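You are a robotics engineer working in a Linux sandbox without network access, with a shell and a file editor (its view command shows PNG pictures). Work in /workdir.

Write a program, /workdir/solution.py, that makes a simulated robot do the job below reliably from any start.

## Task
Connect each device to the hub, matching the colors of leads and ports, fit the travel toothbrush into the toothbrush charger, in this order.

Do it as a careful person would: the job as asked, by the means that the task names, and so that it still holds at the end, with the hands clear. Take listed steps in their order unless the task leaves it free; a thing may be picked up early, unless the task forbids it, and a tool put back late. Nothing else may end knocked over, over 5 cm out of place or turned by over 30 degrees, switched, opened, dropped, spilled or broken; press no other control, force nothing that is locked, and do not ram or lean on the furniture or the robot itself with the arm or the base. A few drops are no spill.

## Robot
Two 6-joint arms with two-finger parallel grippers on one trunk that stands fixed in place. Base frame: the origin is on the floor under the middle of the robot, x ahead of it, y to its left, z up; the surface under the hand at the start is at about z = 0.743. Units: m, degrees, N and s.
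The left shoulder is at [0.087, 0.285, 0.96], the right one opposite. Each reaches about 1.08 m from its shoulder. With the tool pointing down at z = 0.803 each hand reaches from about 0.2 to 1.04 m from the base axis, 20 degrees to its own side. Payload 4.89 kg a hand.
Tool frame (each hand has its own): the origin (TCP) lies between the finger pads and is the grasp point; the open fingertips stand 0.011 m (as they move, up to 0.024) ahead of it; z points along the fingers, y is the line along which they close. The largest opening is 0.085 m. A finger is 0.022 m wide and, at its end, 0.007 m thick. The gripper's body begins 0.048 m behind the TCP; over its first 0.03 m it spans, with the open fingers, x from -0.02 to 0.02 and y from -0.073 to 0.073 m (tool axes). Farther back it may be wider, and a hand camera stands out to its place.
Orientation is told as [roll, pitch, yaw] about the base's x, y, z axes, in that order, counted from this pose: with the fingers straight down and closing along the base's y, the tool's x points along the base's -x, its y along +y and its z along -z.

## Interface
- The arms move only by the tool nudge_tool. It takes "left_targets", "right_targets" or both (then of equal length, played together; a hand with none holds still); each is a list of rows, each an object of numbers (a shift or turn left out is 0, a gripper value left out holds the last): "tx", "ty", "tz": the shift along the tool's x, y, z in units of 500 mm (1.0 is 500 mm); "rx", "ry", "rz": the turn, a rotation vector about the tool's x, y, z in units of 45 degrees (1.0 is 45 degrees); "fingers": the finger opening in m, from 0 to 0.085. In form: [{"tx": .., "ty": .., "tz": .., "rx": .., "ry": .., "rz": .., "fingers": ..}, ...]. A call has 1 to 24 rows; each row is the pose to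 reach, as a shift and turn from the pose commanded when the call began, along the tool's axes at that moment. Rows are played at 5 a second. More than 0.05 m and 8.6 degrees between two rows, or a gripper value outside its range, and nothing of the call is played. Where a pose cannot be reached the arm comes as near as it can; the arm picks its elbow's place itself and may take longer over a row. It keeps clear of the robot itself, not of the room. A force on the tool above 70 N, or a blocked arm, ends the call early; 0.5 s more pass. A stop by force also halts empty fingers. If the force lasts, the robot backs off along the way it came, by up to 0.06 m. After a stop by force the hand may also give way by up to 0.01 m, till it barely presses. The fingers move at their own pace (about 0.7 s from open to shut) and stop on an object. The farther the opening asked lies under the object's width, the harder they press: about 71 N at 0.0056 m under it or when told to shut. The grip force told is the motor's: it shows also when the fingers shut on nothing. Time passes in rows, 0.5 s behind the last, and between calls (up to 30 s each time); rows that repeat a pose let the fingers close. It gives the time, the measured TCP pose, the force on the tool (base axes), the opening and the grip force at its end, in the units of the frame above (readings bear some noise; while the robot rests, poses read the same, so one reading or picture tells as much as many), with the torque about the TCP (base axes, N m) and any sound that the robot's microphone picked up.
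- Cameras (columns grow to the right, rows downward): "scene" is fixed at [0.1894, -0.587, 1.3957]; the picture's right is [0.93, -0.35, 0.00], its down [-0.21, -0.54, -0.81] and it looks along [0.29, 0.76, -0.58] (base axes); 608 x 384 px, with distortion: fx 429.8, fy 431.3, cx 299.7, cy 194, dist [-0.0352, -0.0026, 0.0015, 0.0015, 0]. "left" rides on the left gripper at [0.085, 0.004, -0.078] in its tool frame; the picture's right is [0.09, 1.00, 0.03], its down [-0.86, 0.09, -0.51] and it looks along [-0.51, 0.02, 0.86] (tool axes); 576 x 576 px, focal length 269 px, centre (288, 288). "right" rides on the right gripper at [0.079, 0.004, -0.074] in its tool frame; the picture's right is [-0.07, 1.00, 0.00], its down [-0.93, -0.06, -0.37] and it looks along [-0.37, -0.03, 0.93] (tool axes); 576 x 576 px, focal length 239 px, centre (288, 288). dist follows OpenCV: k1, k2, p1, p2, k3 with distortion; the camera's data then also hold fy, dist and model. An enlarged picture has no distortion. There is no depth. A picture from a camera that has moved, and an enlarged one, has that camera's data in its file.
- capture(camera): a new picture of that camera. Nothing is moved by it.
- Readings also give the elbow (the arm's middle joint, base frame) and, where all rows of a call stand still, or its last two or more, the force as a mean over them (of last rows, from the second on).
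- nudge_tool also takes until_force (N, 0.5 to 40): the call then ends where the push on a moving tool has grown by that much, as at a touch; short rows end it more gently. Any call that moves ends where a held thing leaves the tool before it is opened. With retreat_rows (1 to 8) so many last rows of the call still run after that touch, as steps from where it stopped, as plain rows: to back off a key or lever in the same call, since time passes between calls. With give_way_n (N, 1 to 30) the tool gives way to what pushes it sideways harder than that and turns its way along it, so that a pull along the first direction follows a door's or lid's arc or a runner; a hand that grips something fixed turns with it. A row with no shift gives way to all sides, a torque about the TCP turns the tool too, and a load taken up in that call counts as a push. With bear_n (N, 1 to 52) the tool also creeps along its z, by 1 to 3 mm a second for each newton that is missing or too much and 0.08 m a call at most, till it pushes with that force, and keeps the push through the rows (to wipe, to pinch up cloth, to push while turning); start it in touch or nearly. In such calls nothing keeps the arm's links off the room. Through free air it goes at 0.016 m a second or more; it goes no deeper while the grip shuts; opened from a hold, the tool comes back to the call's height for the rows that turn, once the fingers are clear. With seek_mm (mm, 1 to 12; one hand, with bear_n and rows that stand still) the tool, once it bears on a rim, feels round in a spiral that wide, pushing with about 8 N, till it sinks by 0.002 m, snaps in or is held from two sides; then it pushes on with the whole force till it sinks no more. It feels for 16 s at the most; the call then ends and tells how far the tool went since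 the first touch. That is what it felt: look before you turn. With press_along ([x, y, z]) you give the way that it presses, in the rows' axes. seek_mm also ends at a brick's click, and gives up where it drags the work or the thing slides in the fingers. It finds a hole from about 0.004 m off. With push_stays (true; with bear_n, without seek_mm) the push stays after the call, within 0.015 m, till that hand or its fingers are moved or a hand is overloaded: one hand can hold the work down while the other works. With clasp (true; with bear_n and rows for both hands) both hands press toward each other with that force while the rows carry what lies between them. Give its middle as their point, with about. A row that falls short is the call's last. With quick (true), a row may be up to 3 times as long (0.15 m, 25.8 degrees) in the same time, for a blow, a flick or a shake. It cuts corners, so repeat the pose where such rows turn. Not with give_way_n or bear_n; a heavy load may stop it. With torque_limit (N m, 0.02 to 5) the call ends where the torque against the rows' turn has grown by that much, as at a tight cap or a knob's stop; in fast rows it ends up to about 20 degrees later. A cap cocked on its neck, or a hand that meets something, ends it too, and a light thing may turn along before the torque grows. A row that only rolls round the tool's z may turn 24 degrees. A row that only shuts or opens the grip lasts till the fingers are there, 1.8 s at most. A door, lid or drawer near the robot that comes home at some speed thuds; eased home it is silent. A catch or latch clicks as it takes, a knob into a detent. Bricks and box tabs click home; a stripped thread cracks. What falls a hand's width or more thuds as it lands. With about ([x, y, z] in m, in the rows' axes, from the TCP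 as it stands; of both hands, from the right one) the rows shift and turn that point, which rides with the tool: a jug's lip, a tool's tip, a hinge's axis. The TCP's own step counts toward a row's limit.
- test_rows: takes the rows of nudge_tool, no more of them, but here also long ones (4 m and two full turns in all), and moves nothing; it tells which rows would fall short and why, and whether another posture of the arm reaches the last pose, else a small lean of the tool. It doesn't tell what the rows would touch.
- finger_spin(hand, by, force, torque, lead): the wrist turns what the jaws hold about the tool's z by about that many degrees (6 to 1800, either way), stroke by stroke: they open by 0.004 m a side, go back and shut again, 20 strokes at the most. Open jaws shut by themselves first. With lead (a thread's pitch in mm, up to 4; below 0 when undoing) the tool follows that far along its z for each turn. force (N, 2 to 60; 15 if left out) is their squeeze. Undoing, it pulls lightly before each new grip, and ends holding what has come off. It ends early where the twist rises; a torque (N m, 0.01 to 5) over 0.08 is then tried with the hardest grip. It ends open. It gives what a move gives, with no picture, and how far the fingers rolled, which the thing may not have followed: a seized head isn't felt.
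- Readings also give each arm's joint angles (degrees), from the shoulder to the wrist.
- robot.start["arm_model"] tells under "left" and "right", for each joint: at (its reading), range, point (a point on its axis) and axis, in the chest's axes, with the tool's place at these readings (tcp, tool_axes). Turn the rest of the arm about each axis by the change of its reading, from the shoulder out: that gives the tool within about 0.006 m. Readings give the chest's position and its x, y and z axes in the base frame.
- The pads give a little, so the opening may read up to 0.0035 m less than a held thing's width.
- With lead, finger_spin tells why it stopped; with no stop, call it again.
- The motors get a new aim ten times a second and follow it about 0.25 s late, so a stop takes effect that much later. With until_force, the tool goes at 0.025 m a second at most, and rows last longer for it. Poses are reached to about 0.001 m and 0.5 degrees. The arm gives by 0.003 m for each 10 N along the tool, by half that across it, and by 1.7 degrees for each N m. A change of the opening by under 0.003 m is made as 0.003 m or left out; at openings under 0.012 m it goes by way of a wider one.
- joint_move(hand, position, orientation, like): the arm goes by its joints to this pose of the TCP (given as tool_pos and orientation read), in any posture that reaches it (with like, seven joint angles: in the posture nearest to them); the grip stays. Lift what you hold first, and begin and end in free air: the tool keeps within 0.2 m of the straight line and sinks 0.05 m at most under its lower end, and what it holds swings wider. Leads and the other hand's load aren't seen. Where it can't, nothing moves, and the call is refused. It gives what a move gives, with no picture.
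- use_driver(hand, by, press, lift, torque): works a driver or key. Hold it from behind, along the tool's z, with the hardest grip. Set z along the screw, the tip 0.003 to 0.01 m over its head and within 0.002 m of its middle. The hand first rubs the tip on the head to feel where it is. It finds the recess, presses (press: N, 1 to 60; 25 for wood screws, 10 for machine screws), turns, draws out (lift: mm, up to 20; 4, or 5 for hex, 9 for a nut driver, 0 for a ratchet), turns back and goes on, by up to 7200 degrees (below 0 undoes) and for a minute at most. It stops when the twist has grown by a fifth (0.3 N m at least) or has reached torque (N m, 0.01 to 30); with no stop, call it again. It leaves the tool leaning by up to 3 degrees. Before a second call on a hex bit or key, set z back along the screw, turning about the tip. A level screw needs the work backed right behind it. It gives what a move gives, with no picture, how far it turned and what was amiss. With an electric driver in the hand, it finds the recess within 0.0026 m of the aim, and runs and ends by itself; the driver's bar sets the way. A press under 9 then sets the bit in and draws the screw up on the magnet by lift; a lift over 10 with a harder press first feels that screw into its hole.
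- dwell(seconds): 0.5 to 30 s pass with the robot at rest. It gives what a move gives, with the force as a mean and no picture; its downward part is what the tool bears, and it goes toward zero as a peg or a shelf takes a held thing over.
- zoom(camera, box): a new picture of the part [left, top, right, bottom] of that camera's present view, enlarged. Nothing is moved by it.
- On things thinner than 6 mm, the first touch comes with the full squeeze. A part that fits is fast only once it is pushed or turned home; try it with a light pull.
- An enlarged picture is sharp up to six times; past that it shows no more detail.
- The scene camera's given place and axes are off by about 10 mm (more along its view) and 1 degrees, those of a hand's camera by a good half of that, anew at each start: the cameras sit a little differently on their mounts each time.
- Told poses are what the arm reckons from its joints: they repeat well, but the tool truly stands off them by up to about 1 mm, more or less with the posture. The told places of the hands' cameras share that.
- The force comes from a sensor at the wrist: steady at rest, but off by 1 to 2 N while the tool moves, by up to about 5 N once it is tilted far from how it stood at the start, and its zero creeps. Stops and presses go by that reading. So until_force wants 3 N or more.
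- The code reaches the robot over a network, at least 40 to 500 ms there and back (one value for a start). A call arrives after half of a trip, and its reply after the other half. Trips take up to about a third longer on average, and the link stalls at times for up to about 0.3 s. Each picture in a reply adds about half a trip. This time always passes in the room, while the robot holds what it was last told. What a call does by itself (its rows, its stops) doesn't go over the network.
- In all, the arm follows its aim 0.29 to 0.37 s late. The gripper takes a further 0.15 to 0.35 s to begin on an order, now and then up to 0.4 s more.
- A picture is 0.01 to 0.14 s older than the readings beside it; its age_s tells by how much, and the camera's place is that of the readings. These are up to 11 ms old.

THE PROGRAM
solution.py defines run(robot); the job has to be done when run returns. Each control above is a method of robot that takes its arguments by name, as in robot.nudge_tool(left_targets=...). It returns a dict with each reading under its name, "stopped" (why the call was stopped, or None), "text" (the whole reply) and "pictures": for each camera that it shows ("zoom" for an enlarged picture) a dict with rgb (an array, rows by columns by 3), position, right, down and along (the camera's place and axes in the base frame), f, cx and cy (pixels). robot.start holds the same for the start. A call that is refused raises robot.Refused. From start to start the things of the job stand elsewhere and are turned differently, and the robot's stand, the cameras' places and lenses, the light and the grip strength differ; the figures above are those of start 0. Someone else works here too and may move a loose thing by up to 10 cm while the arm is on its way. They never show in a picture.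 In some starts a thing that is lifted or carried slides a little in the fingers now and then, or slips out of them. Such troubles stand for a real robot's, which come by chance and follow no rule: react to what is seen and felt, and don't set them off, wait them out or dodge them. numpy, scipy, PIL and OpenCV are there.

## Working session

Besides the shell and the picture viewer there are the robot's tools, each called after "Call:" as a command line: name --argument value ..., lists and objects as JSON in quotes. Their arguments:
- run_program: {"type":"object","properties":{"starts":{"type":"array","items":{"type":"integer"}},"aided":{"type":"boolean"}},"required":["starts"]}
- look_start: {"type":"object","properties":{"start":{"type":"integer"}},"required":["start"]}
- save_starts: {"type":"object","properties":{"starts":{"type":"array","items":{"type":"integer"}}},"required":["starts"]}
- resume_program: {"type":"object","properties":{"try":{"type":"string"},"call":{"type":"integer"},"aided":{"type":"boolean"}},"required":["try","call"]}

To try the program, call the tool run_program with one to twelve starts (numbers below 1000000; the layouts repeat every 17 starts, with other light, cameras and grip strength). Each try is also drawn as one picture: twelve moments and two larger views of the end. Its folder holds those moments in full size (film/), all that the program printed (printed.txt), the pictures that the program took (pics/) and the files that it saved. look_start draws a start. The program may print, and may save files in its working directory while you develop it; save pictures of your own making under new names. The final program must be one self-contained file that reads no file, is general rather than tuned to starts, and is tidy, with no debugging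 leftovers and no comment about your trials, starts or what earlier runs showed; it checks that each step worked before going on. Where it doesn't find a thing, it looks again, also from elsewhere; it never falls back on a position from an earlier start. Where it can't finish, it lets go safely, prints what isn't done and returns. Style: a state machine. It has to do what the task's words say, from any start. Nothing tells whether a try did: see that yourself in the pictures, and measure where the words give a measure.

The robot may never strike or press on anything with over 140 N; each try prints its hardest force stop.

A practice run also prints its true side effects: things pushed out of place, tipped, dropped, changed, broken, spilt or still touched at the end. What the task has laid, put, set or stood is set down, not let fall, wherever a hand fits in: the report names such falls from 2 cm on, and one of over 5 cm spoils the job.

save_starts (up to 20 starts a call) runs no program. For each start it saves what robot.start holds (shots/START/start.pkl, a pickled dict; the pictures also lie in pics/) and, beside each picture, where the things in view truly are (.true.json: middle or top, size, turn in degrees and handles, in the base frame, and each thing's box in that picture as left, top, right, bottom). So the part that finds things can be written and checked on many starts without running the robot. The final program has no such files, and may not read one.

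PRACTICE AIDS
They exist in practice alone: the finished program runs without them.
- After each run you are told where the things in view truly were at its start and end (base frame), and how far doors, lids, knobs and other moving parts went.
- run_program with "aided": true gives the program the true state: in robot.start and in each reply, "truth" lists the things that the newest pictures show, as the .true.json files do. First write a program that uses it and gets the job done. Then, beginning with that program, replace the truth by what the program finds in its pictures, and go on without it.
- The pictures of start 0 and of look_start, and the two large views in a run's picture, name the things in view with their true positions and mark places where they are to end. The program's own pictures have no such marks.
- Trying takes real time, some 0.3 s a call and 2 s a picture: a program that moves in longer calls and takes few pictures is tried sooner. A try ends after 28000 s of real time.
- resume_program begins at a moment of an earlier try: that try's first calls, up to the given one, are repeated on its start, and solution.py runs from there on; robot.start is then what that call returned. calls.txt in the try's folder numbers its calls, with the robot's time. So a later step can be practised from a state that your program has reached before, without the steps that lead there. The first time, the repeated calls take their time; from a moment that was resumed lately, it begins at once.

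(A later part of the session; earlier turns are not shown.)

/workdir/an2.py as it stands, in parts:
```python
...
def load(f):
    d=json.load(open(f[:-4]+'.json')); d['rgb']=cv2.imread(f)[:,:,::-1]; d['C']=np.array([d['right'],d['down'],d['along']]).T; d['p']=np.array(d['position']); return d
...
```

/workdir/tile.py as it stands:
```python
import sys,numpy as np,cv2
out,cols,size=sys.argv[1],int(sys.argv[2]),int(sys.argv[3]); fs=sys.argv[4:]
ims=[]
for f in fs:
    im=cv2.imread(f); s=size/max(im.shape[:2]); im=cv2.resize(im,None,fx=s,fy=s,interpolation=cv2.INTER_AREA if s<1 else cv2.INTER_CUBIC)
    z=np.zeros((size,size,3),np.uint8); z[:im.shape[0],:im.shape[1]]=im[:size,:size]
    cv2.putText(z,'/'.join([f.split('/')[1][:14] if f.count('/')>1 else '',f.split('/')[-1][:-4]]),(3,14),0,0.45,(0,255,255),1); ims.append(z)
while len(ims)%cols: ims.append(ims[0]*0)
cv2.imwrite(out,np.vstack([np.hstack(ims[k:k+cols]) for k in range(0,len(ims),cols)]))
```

View /workdir/runs/007_start16/film.png

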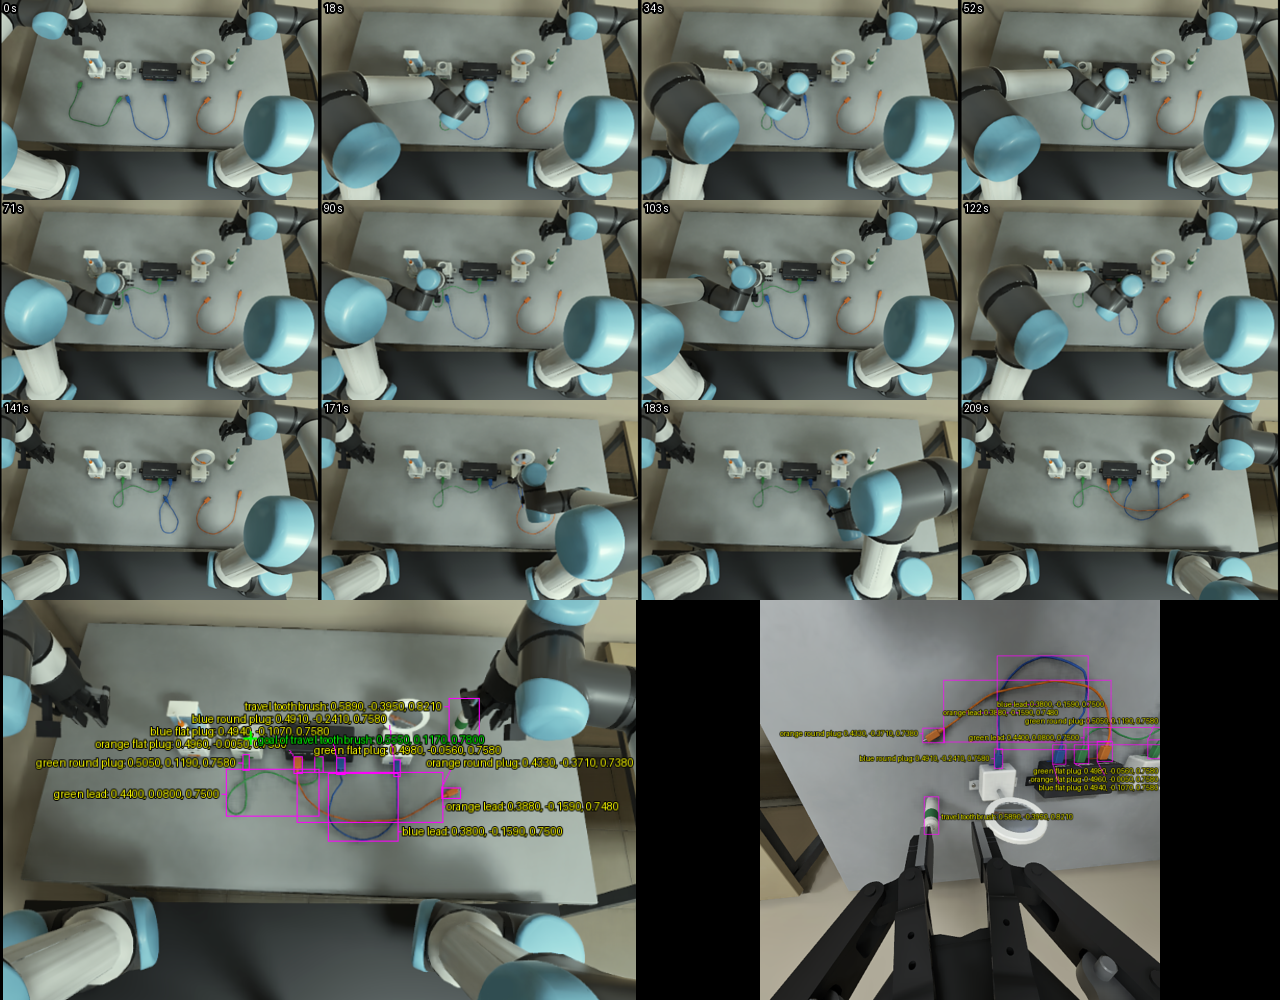

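```bash
cd /workdir && cat an5.py; cat an4.py; cat an3.py; python3 -c "
import json
print(json.dumps(json.load(open('shots/3/pics/000_left.true.json')))[:2500])
import pickle
s=pickle.load(open('shots/3/start.pkl','rb')); print(s.keys()); print(s['arm_model']); print(s['text'])"; cat runs/005_start3/calls.txt | head -30
```

```text
import pickle,numpy as np,cv2,json
ims=[]
for i in [0,2,5,7,9,12,13,14,16]:
    s=pickle.load(open(f'shots/{i}/start.pkl','rb')); T={}
    for c in ['scene','left','right']:
        for t in json.load(open(f'shots/{i}/pics/000_{c}.true.json'))['things']: T[t['name']]=t
    c=np.array(T['toothbrush charger']['top']); a=np.radians(T['toothbrush charger']['yaw']+90); n=np.array([np.cos(a),np.sin(a),0]); l=np.array([-n[1],n[0],0])
    O=c-0.035*n-0.175*l; O[2]=T['travel toothbrush']['foot_top_z'][0]
    u=np.arange(0.9,-0.9,-0.003); v=np.arange(0.55,-0.5,-0.003); P=O+u[None,:,None]*l+v[:,None,None]*n
    p=s['pictures']['scene']; d=P-p['position']; z=d@p['along']; x=d@p['right']/z; y=d@p['down']/z; r2=x*x+y*y; k=1+p['dist'][0]*r2
    im=cv2.remap(p['rgb'][:,:,::-1].copy(),(p['cx']+p['f']*x*k).astype('f4'),(p['cy']+p['f']*y*k).astype('f4'),1); im[(z<0)|(r2>1.5)]=0
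    for g in np.arange(-0.8,0.81,0.1):
        cv2.line(im,(int((0.9-g)/0.003),0),(int((0.9-g)/0.003),12 if abs(g)>1e-6 else 400),(0,255,255)); cv2.line(im,(0,int((0.55-g)/0.003)),(600 if abs(g+0.3)<1e-6 or abs(g-.4)<1e-6 else 12,int((0.55-g)/0.003)),(0,255,255))
    cv2.putText(im,str(i),(20,40),0,1,(0,255,255),2); ims.append(im)
cv2.imwrite('v/t.png',np.vstack([np.hstack(ims[k:k+3]) for k in (0,3,6)]))
from an3 import *
fs=sorted(glob.glob('runs/006_start16/pics/*_zoom.png')); print(len(fs))
D=lambda i:fix(load(fs[i]),cal[16,'L' if i<2 else 'R'])
X,Y,Z=np.eye(3); O=np.array([0.55,0.3,1.03])
top=np.hstack([rect(D(i),O,X,Z,(-.17,.11) if i==6 else (-.1,.1),(-.04,.32),5.4e-4,0.01,4) for i in (6,8,9,10)])
bot=np.hstack([rect(D(7),O-Y*0.045,X,Z,(-.04,.04),(-.03,.06),2e-4),rect(D(11),O-Y*0.011,X,Z,(-.04,.04),(-.03,.06),2e-4)])
z=np.zeros((bot.shape[0],top.shape[1],3),np.uint8); z[:,:bot.shape[1]]=bot
cv2.imwrite('v/t.png',np.vstack([top,z]))
a=np.radians(-2.15); n=np.array([np.cos(a),np.sin(a),0]); l=np.array([-n[1],n[0],0]); s=1.021
ch=np.array([519.83,118.93,731.9])/1e3
for i,c in ((0,'orange'),(2,'blue')):
    d=D(i); x,_=balance(d['rgb']); m=mask(x,c).astype(np.uint8); k,lab,st,ce=cv2.connectedComponentsWithStats(m)
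    for j in range(1,k):
        if st[j,4]>200:
            r=d['C']@np.r_[(ce[j]+.5-[d['cx'],d['cy']])/d['f'],1]; P=d['p']+r*((ch-d['p'])@n)/(r@n); print(c,(P-ch)@l,P[2]-ch[2])
fl=ch+0.1302*l; mi=ch-0.36*l; tb=np.array([0.589,-0.395,0.7319])
K=dict(res=4e-4,grid=0.01,lab=2)
r1=[rect(D(0),fl+0.03*n,l*s,Z*s,(-.06,.06),(-.02,.22),**K),rect(D(1),fl,n*s,Z*s,(-.03,.09),(-.02,.22),**K),rect(D(2),mi+0.03*n,l*s,Z*s,(-.06,.06),(-.02,.22),**K),rect(D(4),mi,n*s,Z*s,(-.03,.09),(-.02,.22),**K),rect(D(5),ch,n*s,Z*s,(-.03,.09),(-.02,.22),**K)]
d=D(3); v=tb-d['p']; v[2]=0; v/=np.linalg.norm(v)
r1.append(rect(d,tb,np.cross(Z,v)*s,Z*s,(-.04,.04),(-.02,.22),**K))
cv2.imwrite('v/t.png',np.hstack(r1))
from an2 import *
cal=pickle.load(open('cal.pkl','rb'))
def fix(d,x):
    d=dict(d); d['p']=d['p']+d['C']@x[:3]; d['C']=d['C']@Rot.from_rotvec(x[3:]).as_matrix(); return d
def rect(d,O,U,V,ur,vr,res,grid=0.005,lab=2):
    u=np.arange(*ur,res); v=np.arange(*vr,res)[::-1]
    P=O+u[None,:,None]*U+v[:,None,None]*V; c=(P-d['p'])@d['C']
    m=(c[...,:2]/c[...,2:]*d['f']+[d['cx']-.5,d['cy']-.5]).astype(np.float32)
    im=cv2.remap(np.ascontiguousarray(d['rgb'][:,:,::-1]),m[...,0],m[...,1],cv2.INTER_LINEAR)
    im=(255*(im/255.)**0.6).astype(np.uint8); o=im.copy()
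    for k in range(-60,60):
        x=int(round((k*grid-ur[0])/res)); y=int(round((v[0]-k*grid)/res))
        cv2.line(o,(x,0),(x,2000),(0,0,255) if k==0 else (0,255,255),1); cv2.line(o,(0,y),(2000,y),(0,0,255) if k==0 else (0,255,255),1)
        if k%lab==0:
            for I in (im,o): cv2.putText(I,str(round(k*grid*1e3)),(x+2,12),0,.4,(0,0,255)); cv2.putText(I,str(round(k*grid*1e3)),(2,y-2),0,.4,(0,0,255))
    return cv2.addWeighted(im,0.7,o,0.3,0)
if __name__=='__main__':
    fs=sorted(glob.glob('runs/005_start16/pics/*_zoom.png')); D=lambda i:fix(load(fs[i]),cal[16,'L'])
    a=np.radians(-2.15); n=np.array([np.cos(a),np.sin(a),0]); l=np.array([-n[1],n[0],0]); Z=np.array([0,0,1.])
    sh,sd=1.028,1.021
    A=rect(D(8),np.array([515.71,-4.87,742.02])/1e3,l*sh,Z*sh,(-.04,.04),(-.015,.045),1e-4*1.25)
    B=rect(D(11),np.array([519.83,118.93,742.24])/1e3,l*sd,Z*sd,(-.04,.04),(-.015,.045),1e-4*1.25)
    def pl(i,c,y,s,z):
        a=np.radians(y+90); n=np.array([np.cos(a),np.sin(a),0]); l=np.array([-n[1],n[0],0])
        return rect(D(i),np.array([*c,0.7319+z*s]),n*s,l*s,(-.04,.04),(-.015,.015),1e-4*1.25)
    C=np.vstack([pl(15,[0.486,0.33],-101,sh,z) for z in (0.0065,0.012)]); E=np.vstack([pl(19,[0.412,0.133],-124,sd,z) for z in (0.0065,0.012)])
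    cv2.imwrite('v/t.png',np.vstack([np.hstack([A,B]),np.hstack([C,E])]))
{"time_s": 0.0, "things": [{"name": "green lead", "centre": [0.374, 0.365, 0.733], "corners": [[0.463, 0.239, 0.737], [0.466, 0.447, 0.737], [0.338, 0.447, 0.732], [0.351, 0.287, 0.732]], "top_z": 0.737, "box": [132, 19, 309, 172]}, {"name": "green flat plug", "centre": [0.487, 0.441, 0.737], "size": [0.017, 0.013, 0.047], "yaw": -107.0, "tilt": 90, "foot_top_z": [0.73, 0.743], "box": [273, 171, 291, 206]}, {"name": "green round plug", "centre": [0.481, 0.228, 0.737], "size": [0.013, 0.013, 0.046], "yaw": -120.0, "tilt": 90, "foot_top_z": [0.73, 0.743], "box": [118, 154, 137, 187]}, {"name": "orange lead", "centre": [0.342, 0.025, 0.734], "corners": [[0.398, -0.124, 0.738], [0.455, 0.098, 0.737], [0.321, 0.105, 0.735], [0.305, -0.04, 0.734]], "top_z": 0.738, "box": [0, 30, 25, 141]}, {"name": "orange flat plug", "centre": [0.476, 0.09, 0.737], "size": [0.017, 0.013, 0.047], "yaw": -111.0, "tilt": 90, "foot_top_z": [0.73, 0.743], "box": [11, 139, 32, 178]}, {"name": "orange round plug", "centre": [0.411, -0.14, 0.737], "size": [0.013, 0.013, 0.046], "yaw": -140.0, "tilt": 88, "foot_top_z": [0.73, 0.744]}, {"name": "blue lead", "centre": [0.36, -0.018, 0.733], "corners": [[0.402, -0.117, 0.733], [0.455, -0.103, 0.733], [0.354, 0.157, 0.737], [0.307, 0.047, 0.732]], "top_z": 0.737, "box": [0, 27, 40, 46]}, {"name": "blue flat plug", "centre": [0.356, 0.179, 0.737], "size": [0.017, 0.013, 0.047], "yaw": -6.0, "tilt": 90, "foot_top_z": [0.73, 0.743], "box": [38, 34, 85, 62]}, {"name": "blue round plug", "centre": [0.473, -0.046, 0.737], "size": [0.013, 0.013, 0.046], "yaw": -21.0, "tilt": 90, "foot_top_z": [0.73, 0.743]}, {"name": "travel toothbrush", "centre": [0.689, -0.238, 0.815], "size": [0.027, 0.027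, 0.169], "yaw": -97.0, "tilt": 0, "foot_top_z": [0.73, 0.899]}, {"name": "toothbrush charger", "top": [0.583, 0.244, 0.777], "size": [0.03, 0.03], "yaw": -88.0}]}
dict_keys(['stopped', 'text', 'time_s', 'left_tool_pos', 'left_orientation', 'left_ft_force', 'left_moment', 'left_grip_width', 'left_finger_force', 'left_joint angles', 'left_elbow', 'right_tool_pos', 'right_orientation', 'right_ft_force', 'right_moment', 'right_grip_width', 'right_finger_force', 'right_joint angles', 'right_elbow', 'chest position', 'chest axes', 'pictures', 'arm_model'])
{'left': {'at': [-19.16, -2.15, 0.0, 107.1, 105.03, 89.99, -19.12], 'range': [[-170.0, 170.0], [-95.0, 112.0], [0.0, 0.0], [2.0, 164.0], [-66.0, 273.0], [-170.0, 170.0], [-175.0, 175.0]], 'point': [[0.06, 0.42, 0.0], [0.1053, 0.2896, 0.0], [0.1053, 0.2896, 0.0], [0.0473, 0.4082, 0.4247], [0.405, 0.5325, 0.3235], [0.4467, 0.4125, 0.3235], [0.5413, 0.4453, 0.2237]], 'axis': [[0.0, 0.0, -1.0], [-0.3282, 0.9446, 0.0], [0.0, 0.0, 0.0], [-0.3282, 0.9446, 0.0], [0.3282, -0.9446, 0.0], [0.9446, 0.3282, 0.0012], [-0.0012, -0.0002, 1.0]], 'slides': [False, False, False, False, False, False, False], 'tcp': [0.5415, 0.4454, 0.0816], 'tool_axes': [[-1.0, -0.0006, -0.0012], [-0.0006, 1.0, 0.0002], [0.0012, 0.0002, -1.0]]}, 'right': {'at': [21.61, 16.09, 0.0, 94.23, 110.3, 90.01, 21.63], 'range': [[-170.0, 170.0], [-95.0, 112.0], [0.0, 0.0], [2.0, 164.0], [-66.0, 273.0], [-170.0, 170.0], [-175.0, 175.0]], 'point': [[0.06, -0.42, 0.0], [0.0092, -0.2917, 0.0], [0.0092, -0.2917, 0.0], [0.1669, -0.3701, 0.4084], [0.5087, -0.2347, 0.2722], [0.4619, -0.1166, 0.2722], [0.5549, -0.0798, 0.1722]], 'axis': [[0.0, 0.0, 1.0], [-0.3683, 0.9297, 0.0], [0.0, 0.0, 0.0], [-0.3683, 0.9297, 0.0], [0.3683, -0.9297, 0.0], [-0.9297, -0.3683, 0.0003], [-0.0002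, -0.0003, -1.0]], 'slides': [False, False, False, False, False, False, False], 'tcp': [0.5548, -0.0799, 0.0302], 'tool_axes': [[-1.0, 0.0003, 0.0002], [0.0003, 1.0, -0.0003], [-0.0002, -0.0003, -1.0]]}}
time_s: 0.0
left_tool_pos: [0.5413, 0.4453, 1.0415]
left_orientation: [0.0, -0.1, 0.0]
left_ft_force: [0.0, 0.0, 0.0]
left_moment: [0.0, 0.0, 0.0]
left_grip_width: 0.0851
left_finger_force: 0.1
left_joint angles: [-19.2, -2.1, 0.0, 107.1, 105.0, 90.0, -19.1]
left_elbow: [0.047, 0.4082, 1.3849]
right_tool_pos: [0.5547, -0.0799, 0.9901]
right_orientation: [0.0, 0.0, 0.0]
right_ft_force: [0.0, 0.0, 0.0]
right_moment: [0.0, 0.0, 0.0]
right_grip_width: 0.0851
right_finger_force: 0.2
right_joint angles: [21.6, 16.1, 0.0, 94.2, 110.3, 90.0, 21.6]
right_elbow: [0.1669, -0.37, 1.3681]
chest position: [0.0001, -0.0001, 0.96]
chest axes: [[1.0, 0.0, 0.0], [0.0, 1.0, 0.0], [0.0, 0.0, 1.0]]
1 2.6 s nudge_tool
2 4.8 s nudge_tool
3 4.9 s capture
4 5.1 s capture
5 6.4 s nudge_tool
6 8.6 s nudge_tool
7 11.0 s nudge_tool
8 11.1 s zoom
9 13.2 s nudge_tool
10 13.3 s zoom
11 15.6 s nudge_tool
12 15.7 s zoom
13 18.6 s nudge_tool
14 18.8 s zoom
15 20.8 s nudge_tool
16 21.0 s zoom
17 24.4 s nudge_tool
18 24.6 s zoom
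19 27.3 s nudge_tool
20 27.4 s zoom
21 30.3 s nudge_tool
22 30.5 s zoom
23 33.1 s nudge_tool
24 33.3 s zoom
25 35.5 s nudge_tool
26 35.7 s zoom
27 38.4 s nudge_tool
28 38.6 s zoom
29 40.7 s nudge_tool
30 40.9 s zoom
```

```bash
cd /workdir && cat > lay.py <<'EOF'
import pickle,numpy as np,cv2,json
ims=[]
col={'green':(60,160,60),'blue':(220,90,30),'orange':(30,130,255)}
for i in range(17):
    s=pickle.load(open(f'shots/{i}/start.pkl','rb')); T={}
    for c in ['scene','left','right']:
        for t in json.load(open(f'shots/{i}/pics/000_{c}.true.json'))['things']: T[t['name']]=t
    c=np.array(T['toothbrush charger']['top']); a=np.radians(T['toothbrush charger']['yaw']+90); n=np.array([np.cos(a),np.sin(a),0]); l=np.array([-n[1],n[0],0])
    O=c-0.035*n-0.175*l; O[2]=T['travel toothbrush']['foot_top_z'][0]
    r=0.002
    u=np.arange(0.5,-0.5,-r); v=np.arange(0.2,-0.4,-r); P=O+u[None,:,None]*l+v[:,None,None]*n
    acc=None
    for cam in ['scene']:
        p=s['pictures'][cam]; d=P-p['position']; z=d@p['along']; x=d@p['right']/z; y=d@p['down']/z; r2=x*x+y*y; k=1+p.get('dist',[0])[0]*r2
        im=cv2.remap(p['rgb'][:,:,::-1].copy(),(p['cx']+p['f']*x*k).astype('f4'),(p['cy']+p['f']*y*k).astype('f4'),1); im[(z<0)|(r2>1.5)]=0
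    px=lambda q:(int((0.5-(np.array(q)-O)@l)/r),int((0.2-(np.array(q)-O)@n)/r))
    for y0,w in ((0,0.078),(0.175,0.035),(0.30,0.035),(-0.185,0.035)):
        cv2.rectangle(im,px(O+l*(y0+w)),px(O+l*(y0-w)+n*0.07),(255,0,255),1)
    for nm,t in T.items():
        if 'plug' in nm:
            h=np.radians(t['yaw']+90); d=np.array([np.cos(h),np.sin(h),0]); q=np.array(t['centre'])
            cv2.arrowedLine(im,px(q-0.024*d),px(q+0.024*d),col[nm.split()[0]],2); cv2.putText(im,nm.split()[1][0].upper(),px(q-l*0.01),0,0.4,(255,255,255),1)
    cv2.circle(im,px(T['travel toothbrush']['centre']),7,(0,255,255),1)
    cv2.putText(im,f"{i} hub {O[0]:.2f} {O[1]:.2f}",(5,20),0,0.6,(0,255,255),2); ims.append(im)
while len(ims)%4: ims.append(ims[0]*0)
cv2.imwrite('v/lay.png',np.vstack([np.hstack(ims[k:k+4]) for k in range(0,20,4)]))
EOF
python3 lay.py
```

```text
(no output)
```

View /workdir/v/lay.png

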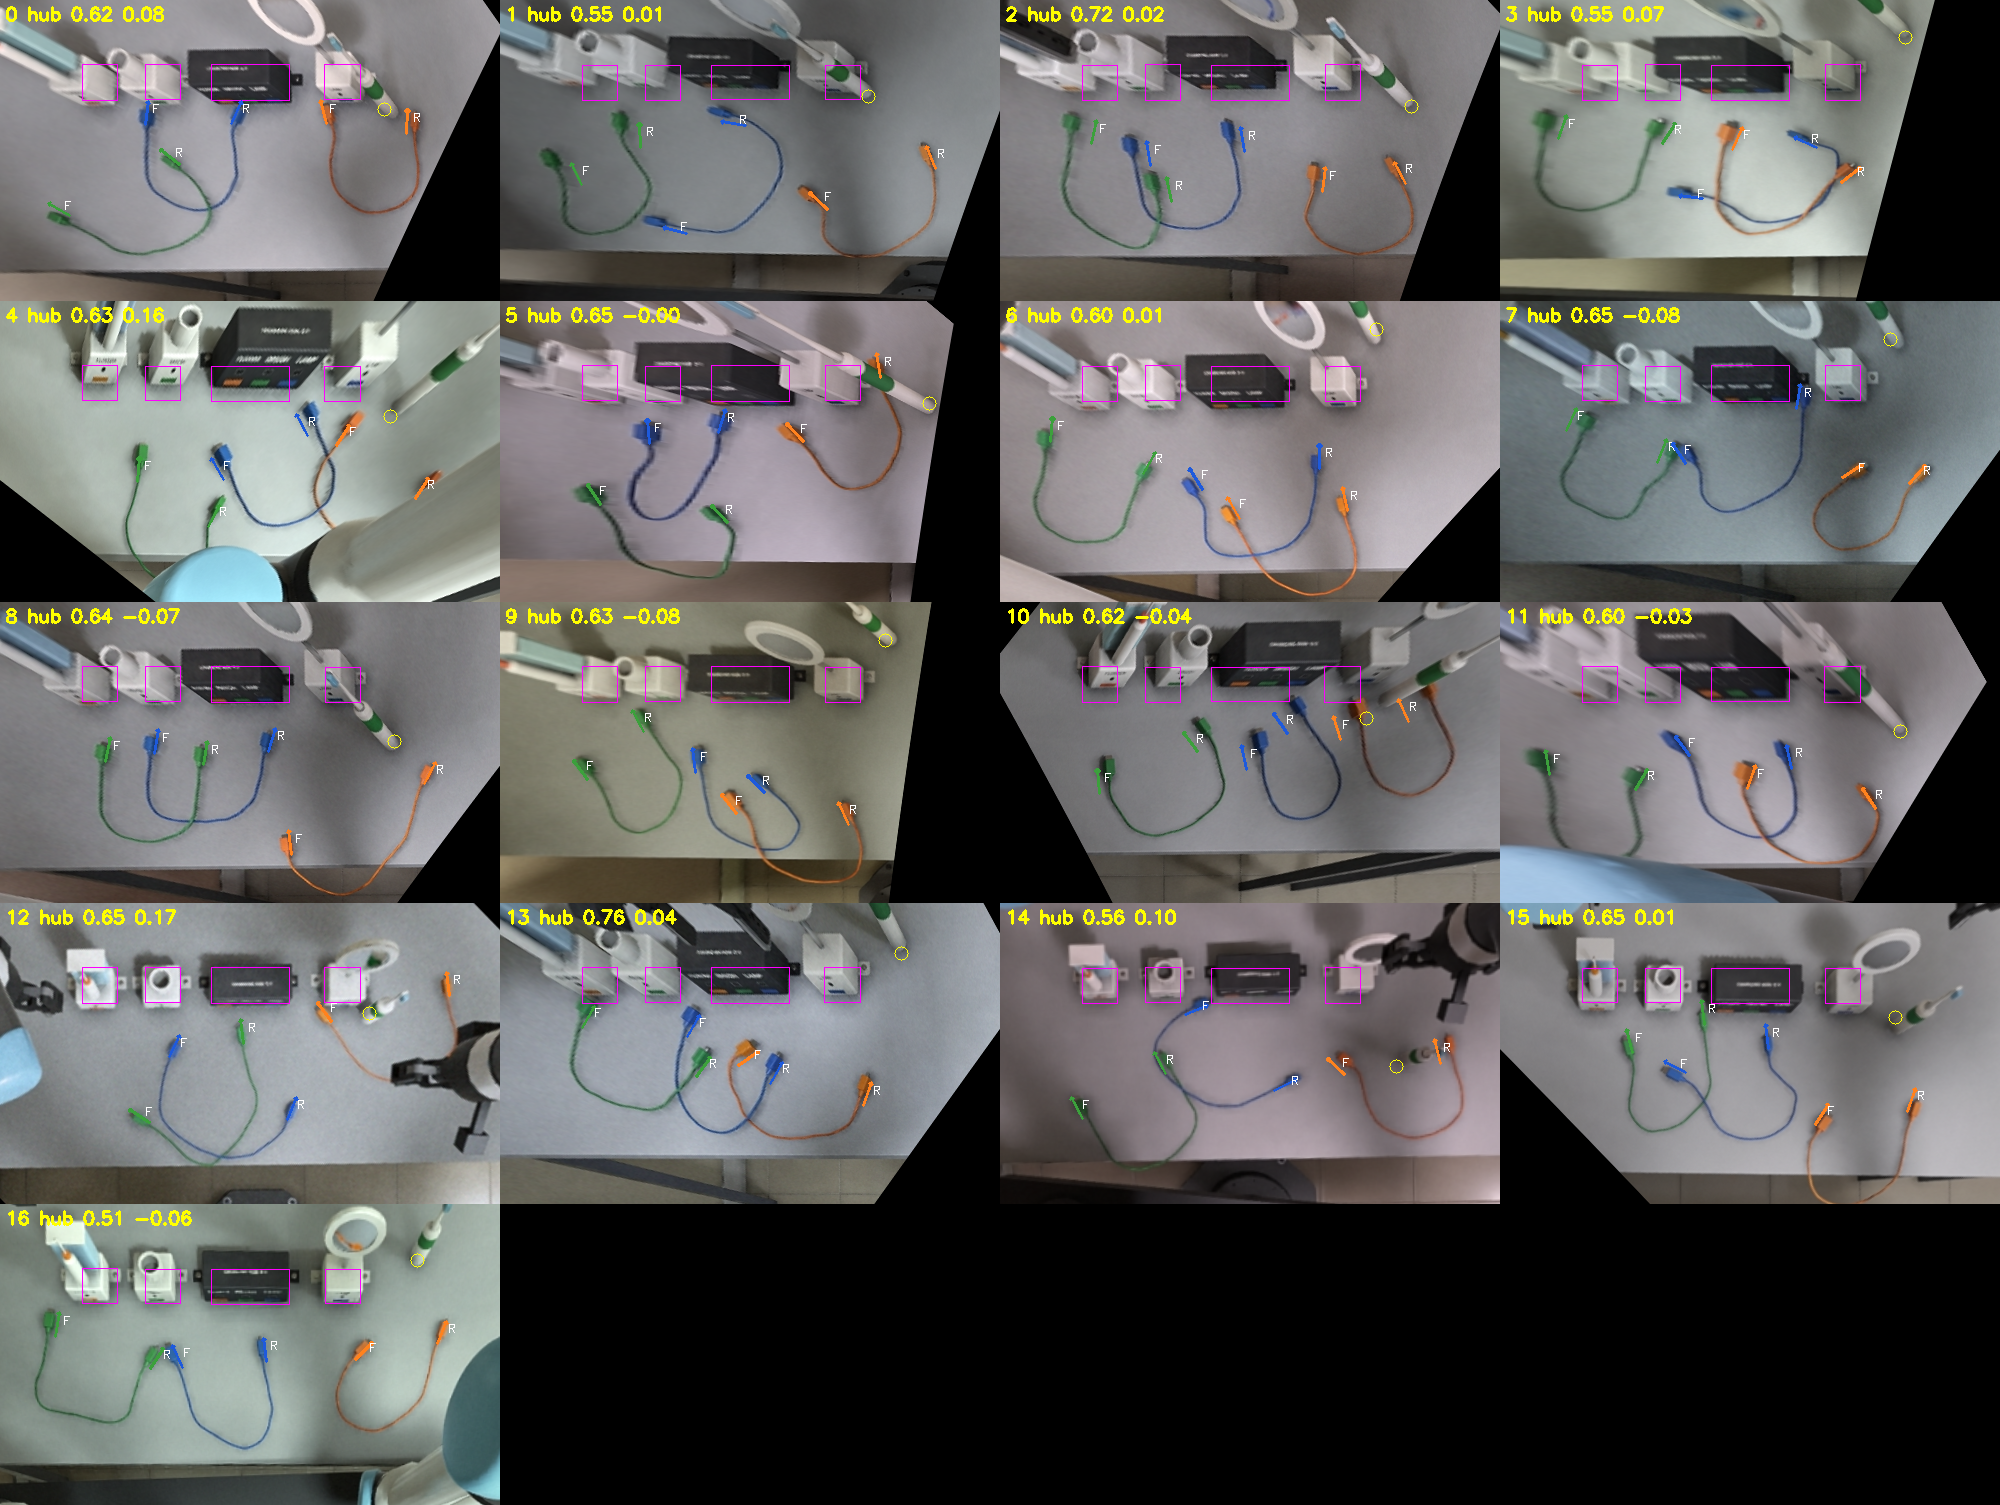

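```bash
cd /workdir && df -h . | tail -1 && ls runs/005_start3/pics | head -12 && cat runs/005_start3/pics/*zoom.json | head -c 700; cat runs/007_start16/calls.txt | sed -n 1,14p; ls runs/007_start16/pics | head -12; python3 tile.py v/t.png 5 380 $(ls runs/005_start3/pics/*.png | sed -n '4,5p;6p;10p;15,20p') $(ls runs/007_start16/pics/*zoom.png | sed -n '1,5p')
```

```text
/dev/vda        252G  1.7G   80G   2% /
000_left.json
000_left.png
000_right.json
000_right.png
000_scene.json
000_scene.png
003_left.json
003_left.png
004_right.json
004_right.png
010_zoom.json
010_zoom.png
{"position": [0.368, 0.1017, 0.9793], "right": [-0.1046, 0.9942, -0.0282], "down": [0.6371, 0.0888, 0.7656], "along": [0.7636, 0.062, -0.6426], "f": 1142.9, "cx": 315.4, "cy": 493.7, "age_s": 0.033}{"position": [0.4194, 0.1029, 0.8905], "right": [-0.1046, 0.9942, -0.0281], "down": [0.637, 0.0886, 0.7657], "along": [0.7637, 0.0621, -0.6426], "f": 766.0, "cx": 309.4, "cy": 358.5, "age_s": 0.029}{"position": [0.434, 0.044, 0.8899], "right": [-0.509, 0.86, -0.0363], "down": [0.4772, 0.317, 0.8197], "along": [0.7164, 0.3999, -0.5717], "f": 757.9, "cx": 303.2, "cy": 424.4, "age_s": 0.04}{"position": [0.4311, 0.1633, 0.891], "right": [0.3255, 0.945, -0.033], "down": [0.5523, -0.1616, 0.8179], "alon1 0.2 s capture
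2 2.5 s nudge_tool
3 4.6 s nudge_tool
4 6.2 s nudge_tool
5 8.2 s nudge_tool
6 10.1 s nudge_tool
7 10.4 s zoom
8 12.5 s nudge_tool
9 17.6 s nudge_tool
10 20.0 s nudge_tool
11 21.5 s nudge_tool
12 21.9 s zoom
13 22.3 s capture
14 23.6 s nudge_tool
000_left.json
000_left.png
000_right.json
000_right.png
000_scene.json
000_scene.png
001_scene.json
001_scene.png
008_zoom.json
008_zoom.png
015_zoom.json
015_zoom.png
```

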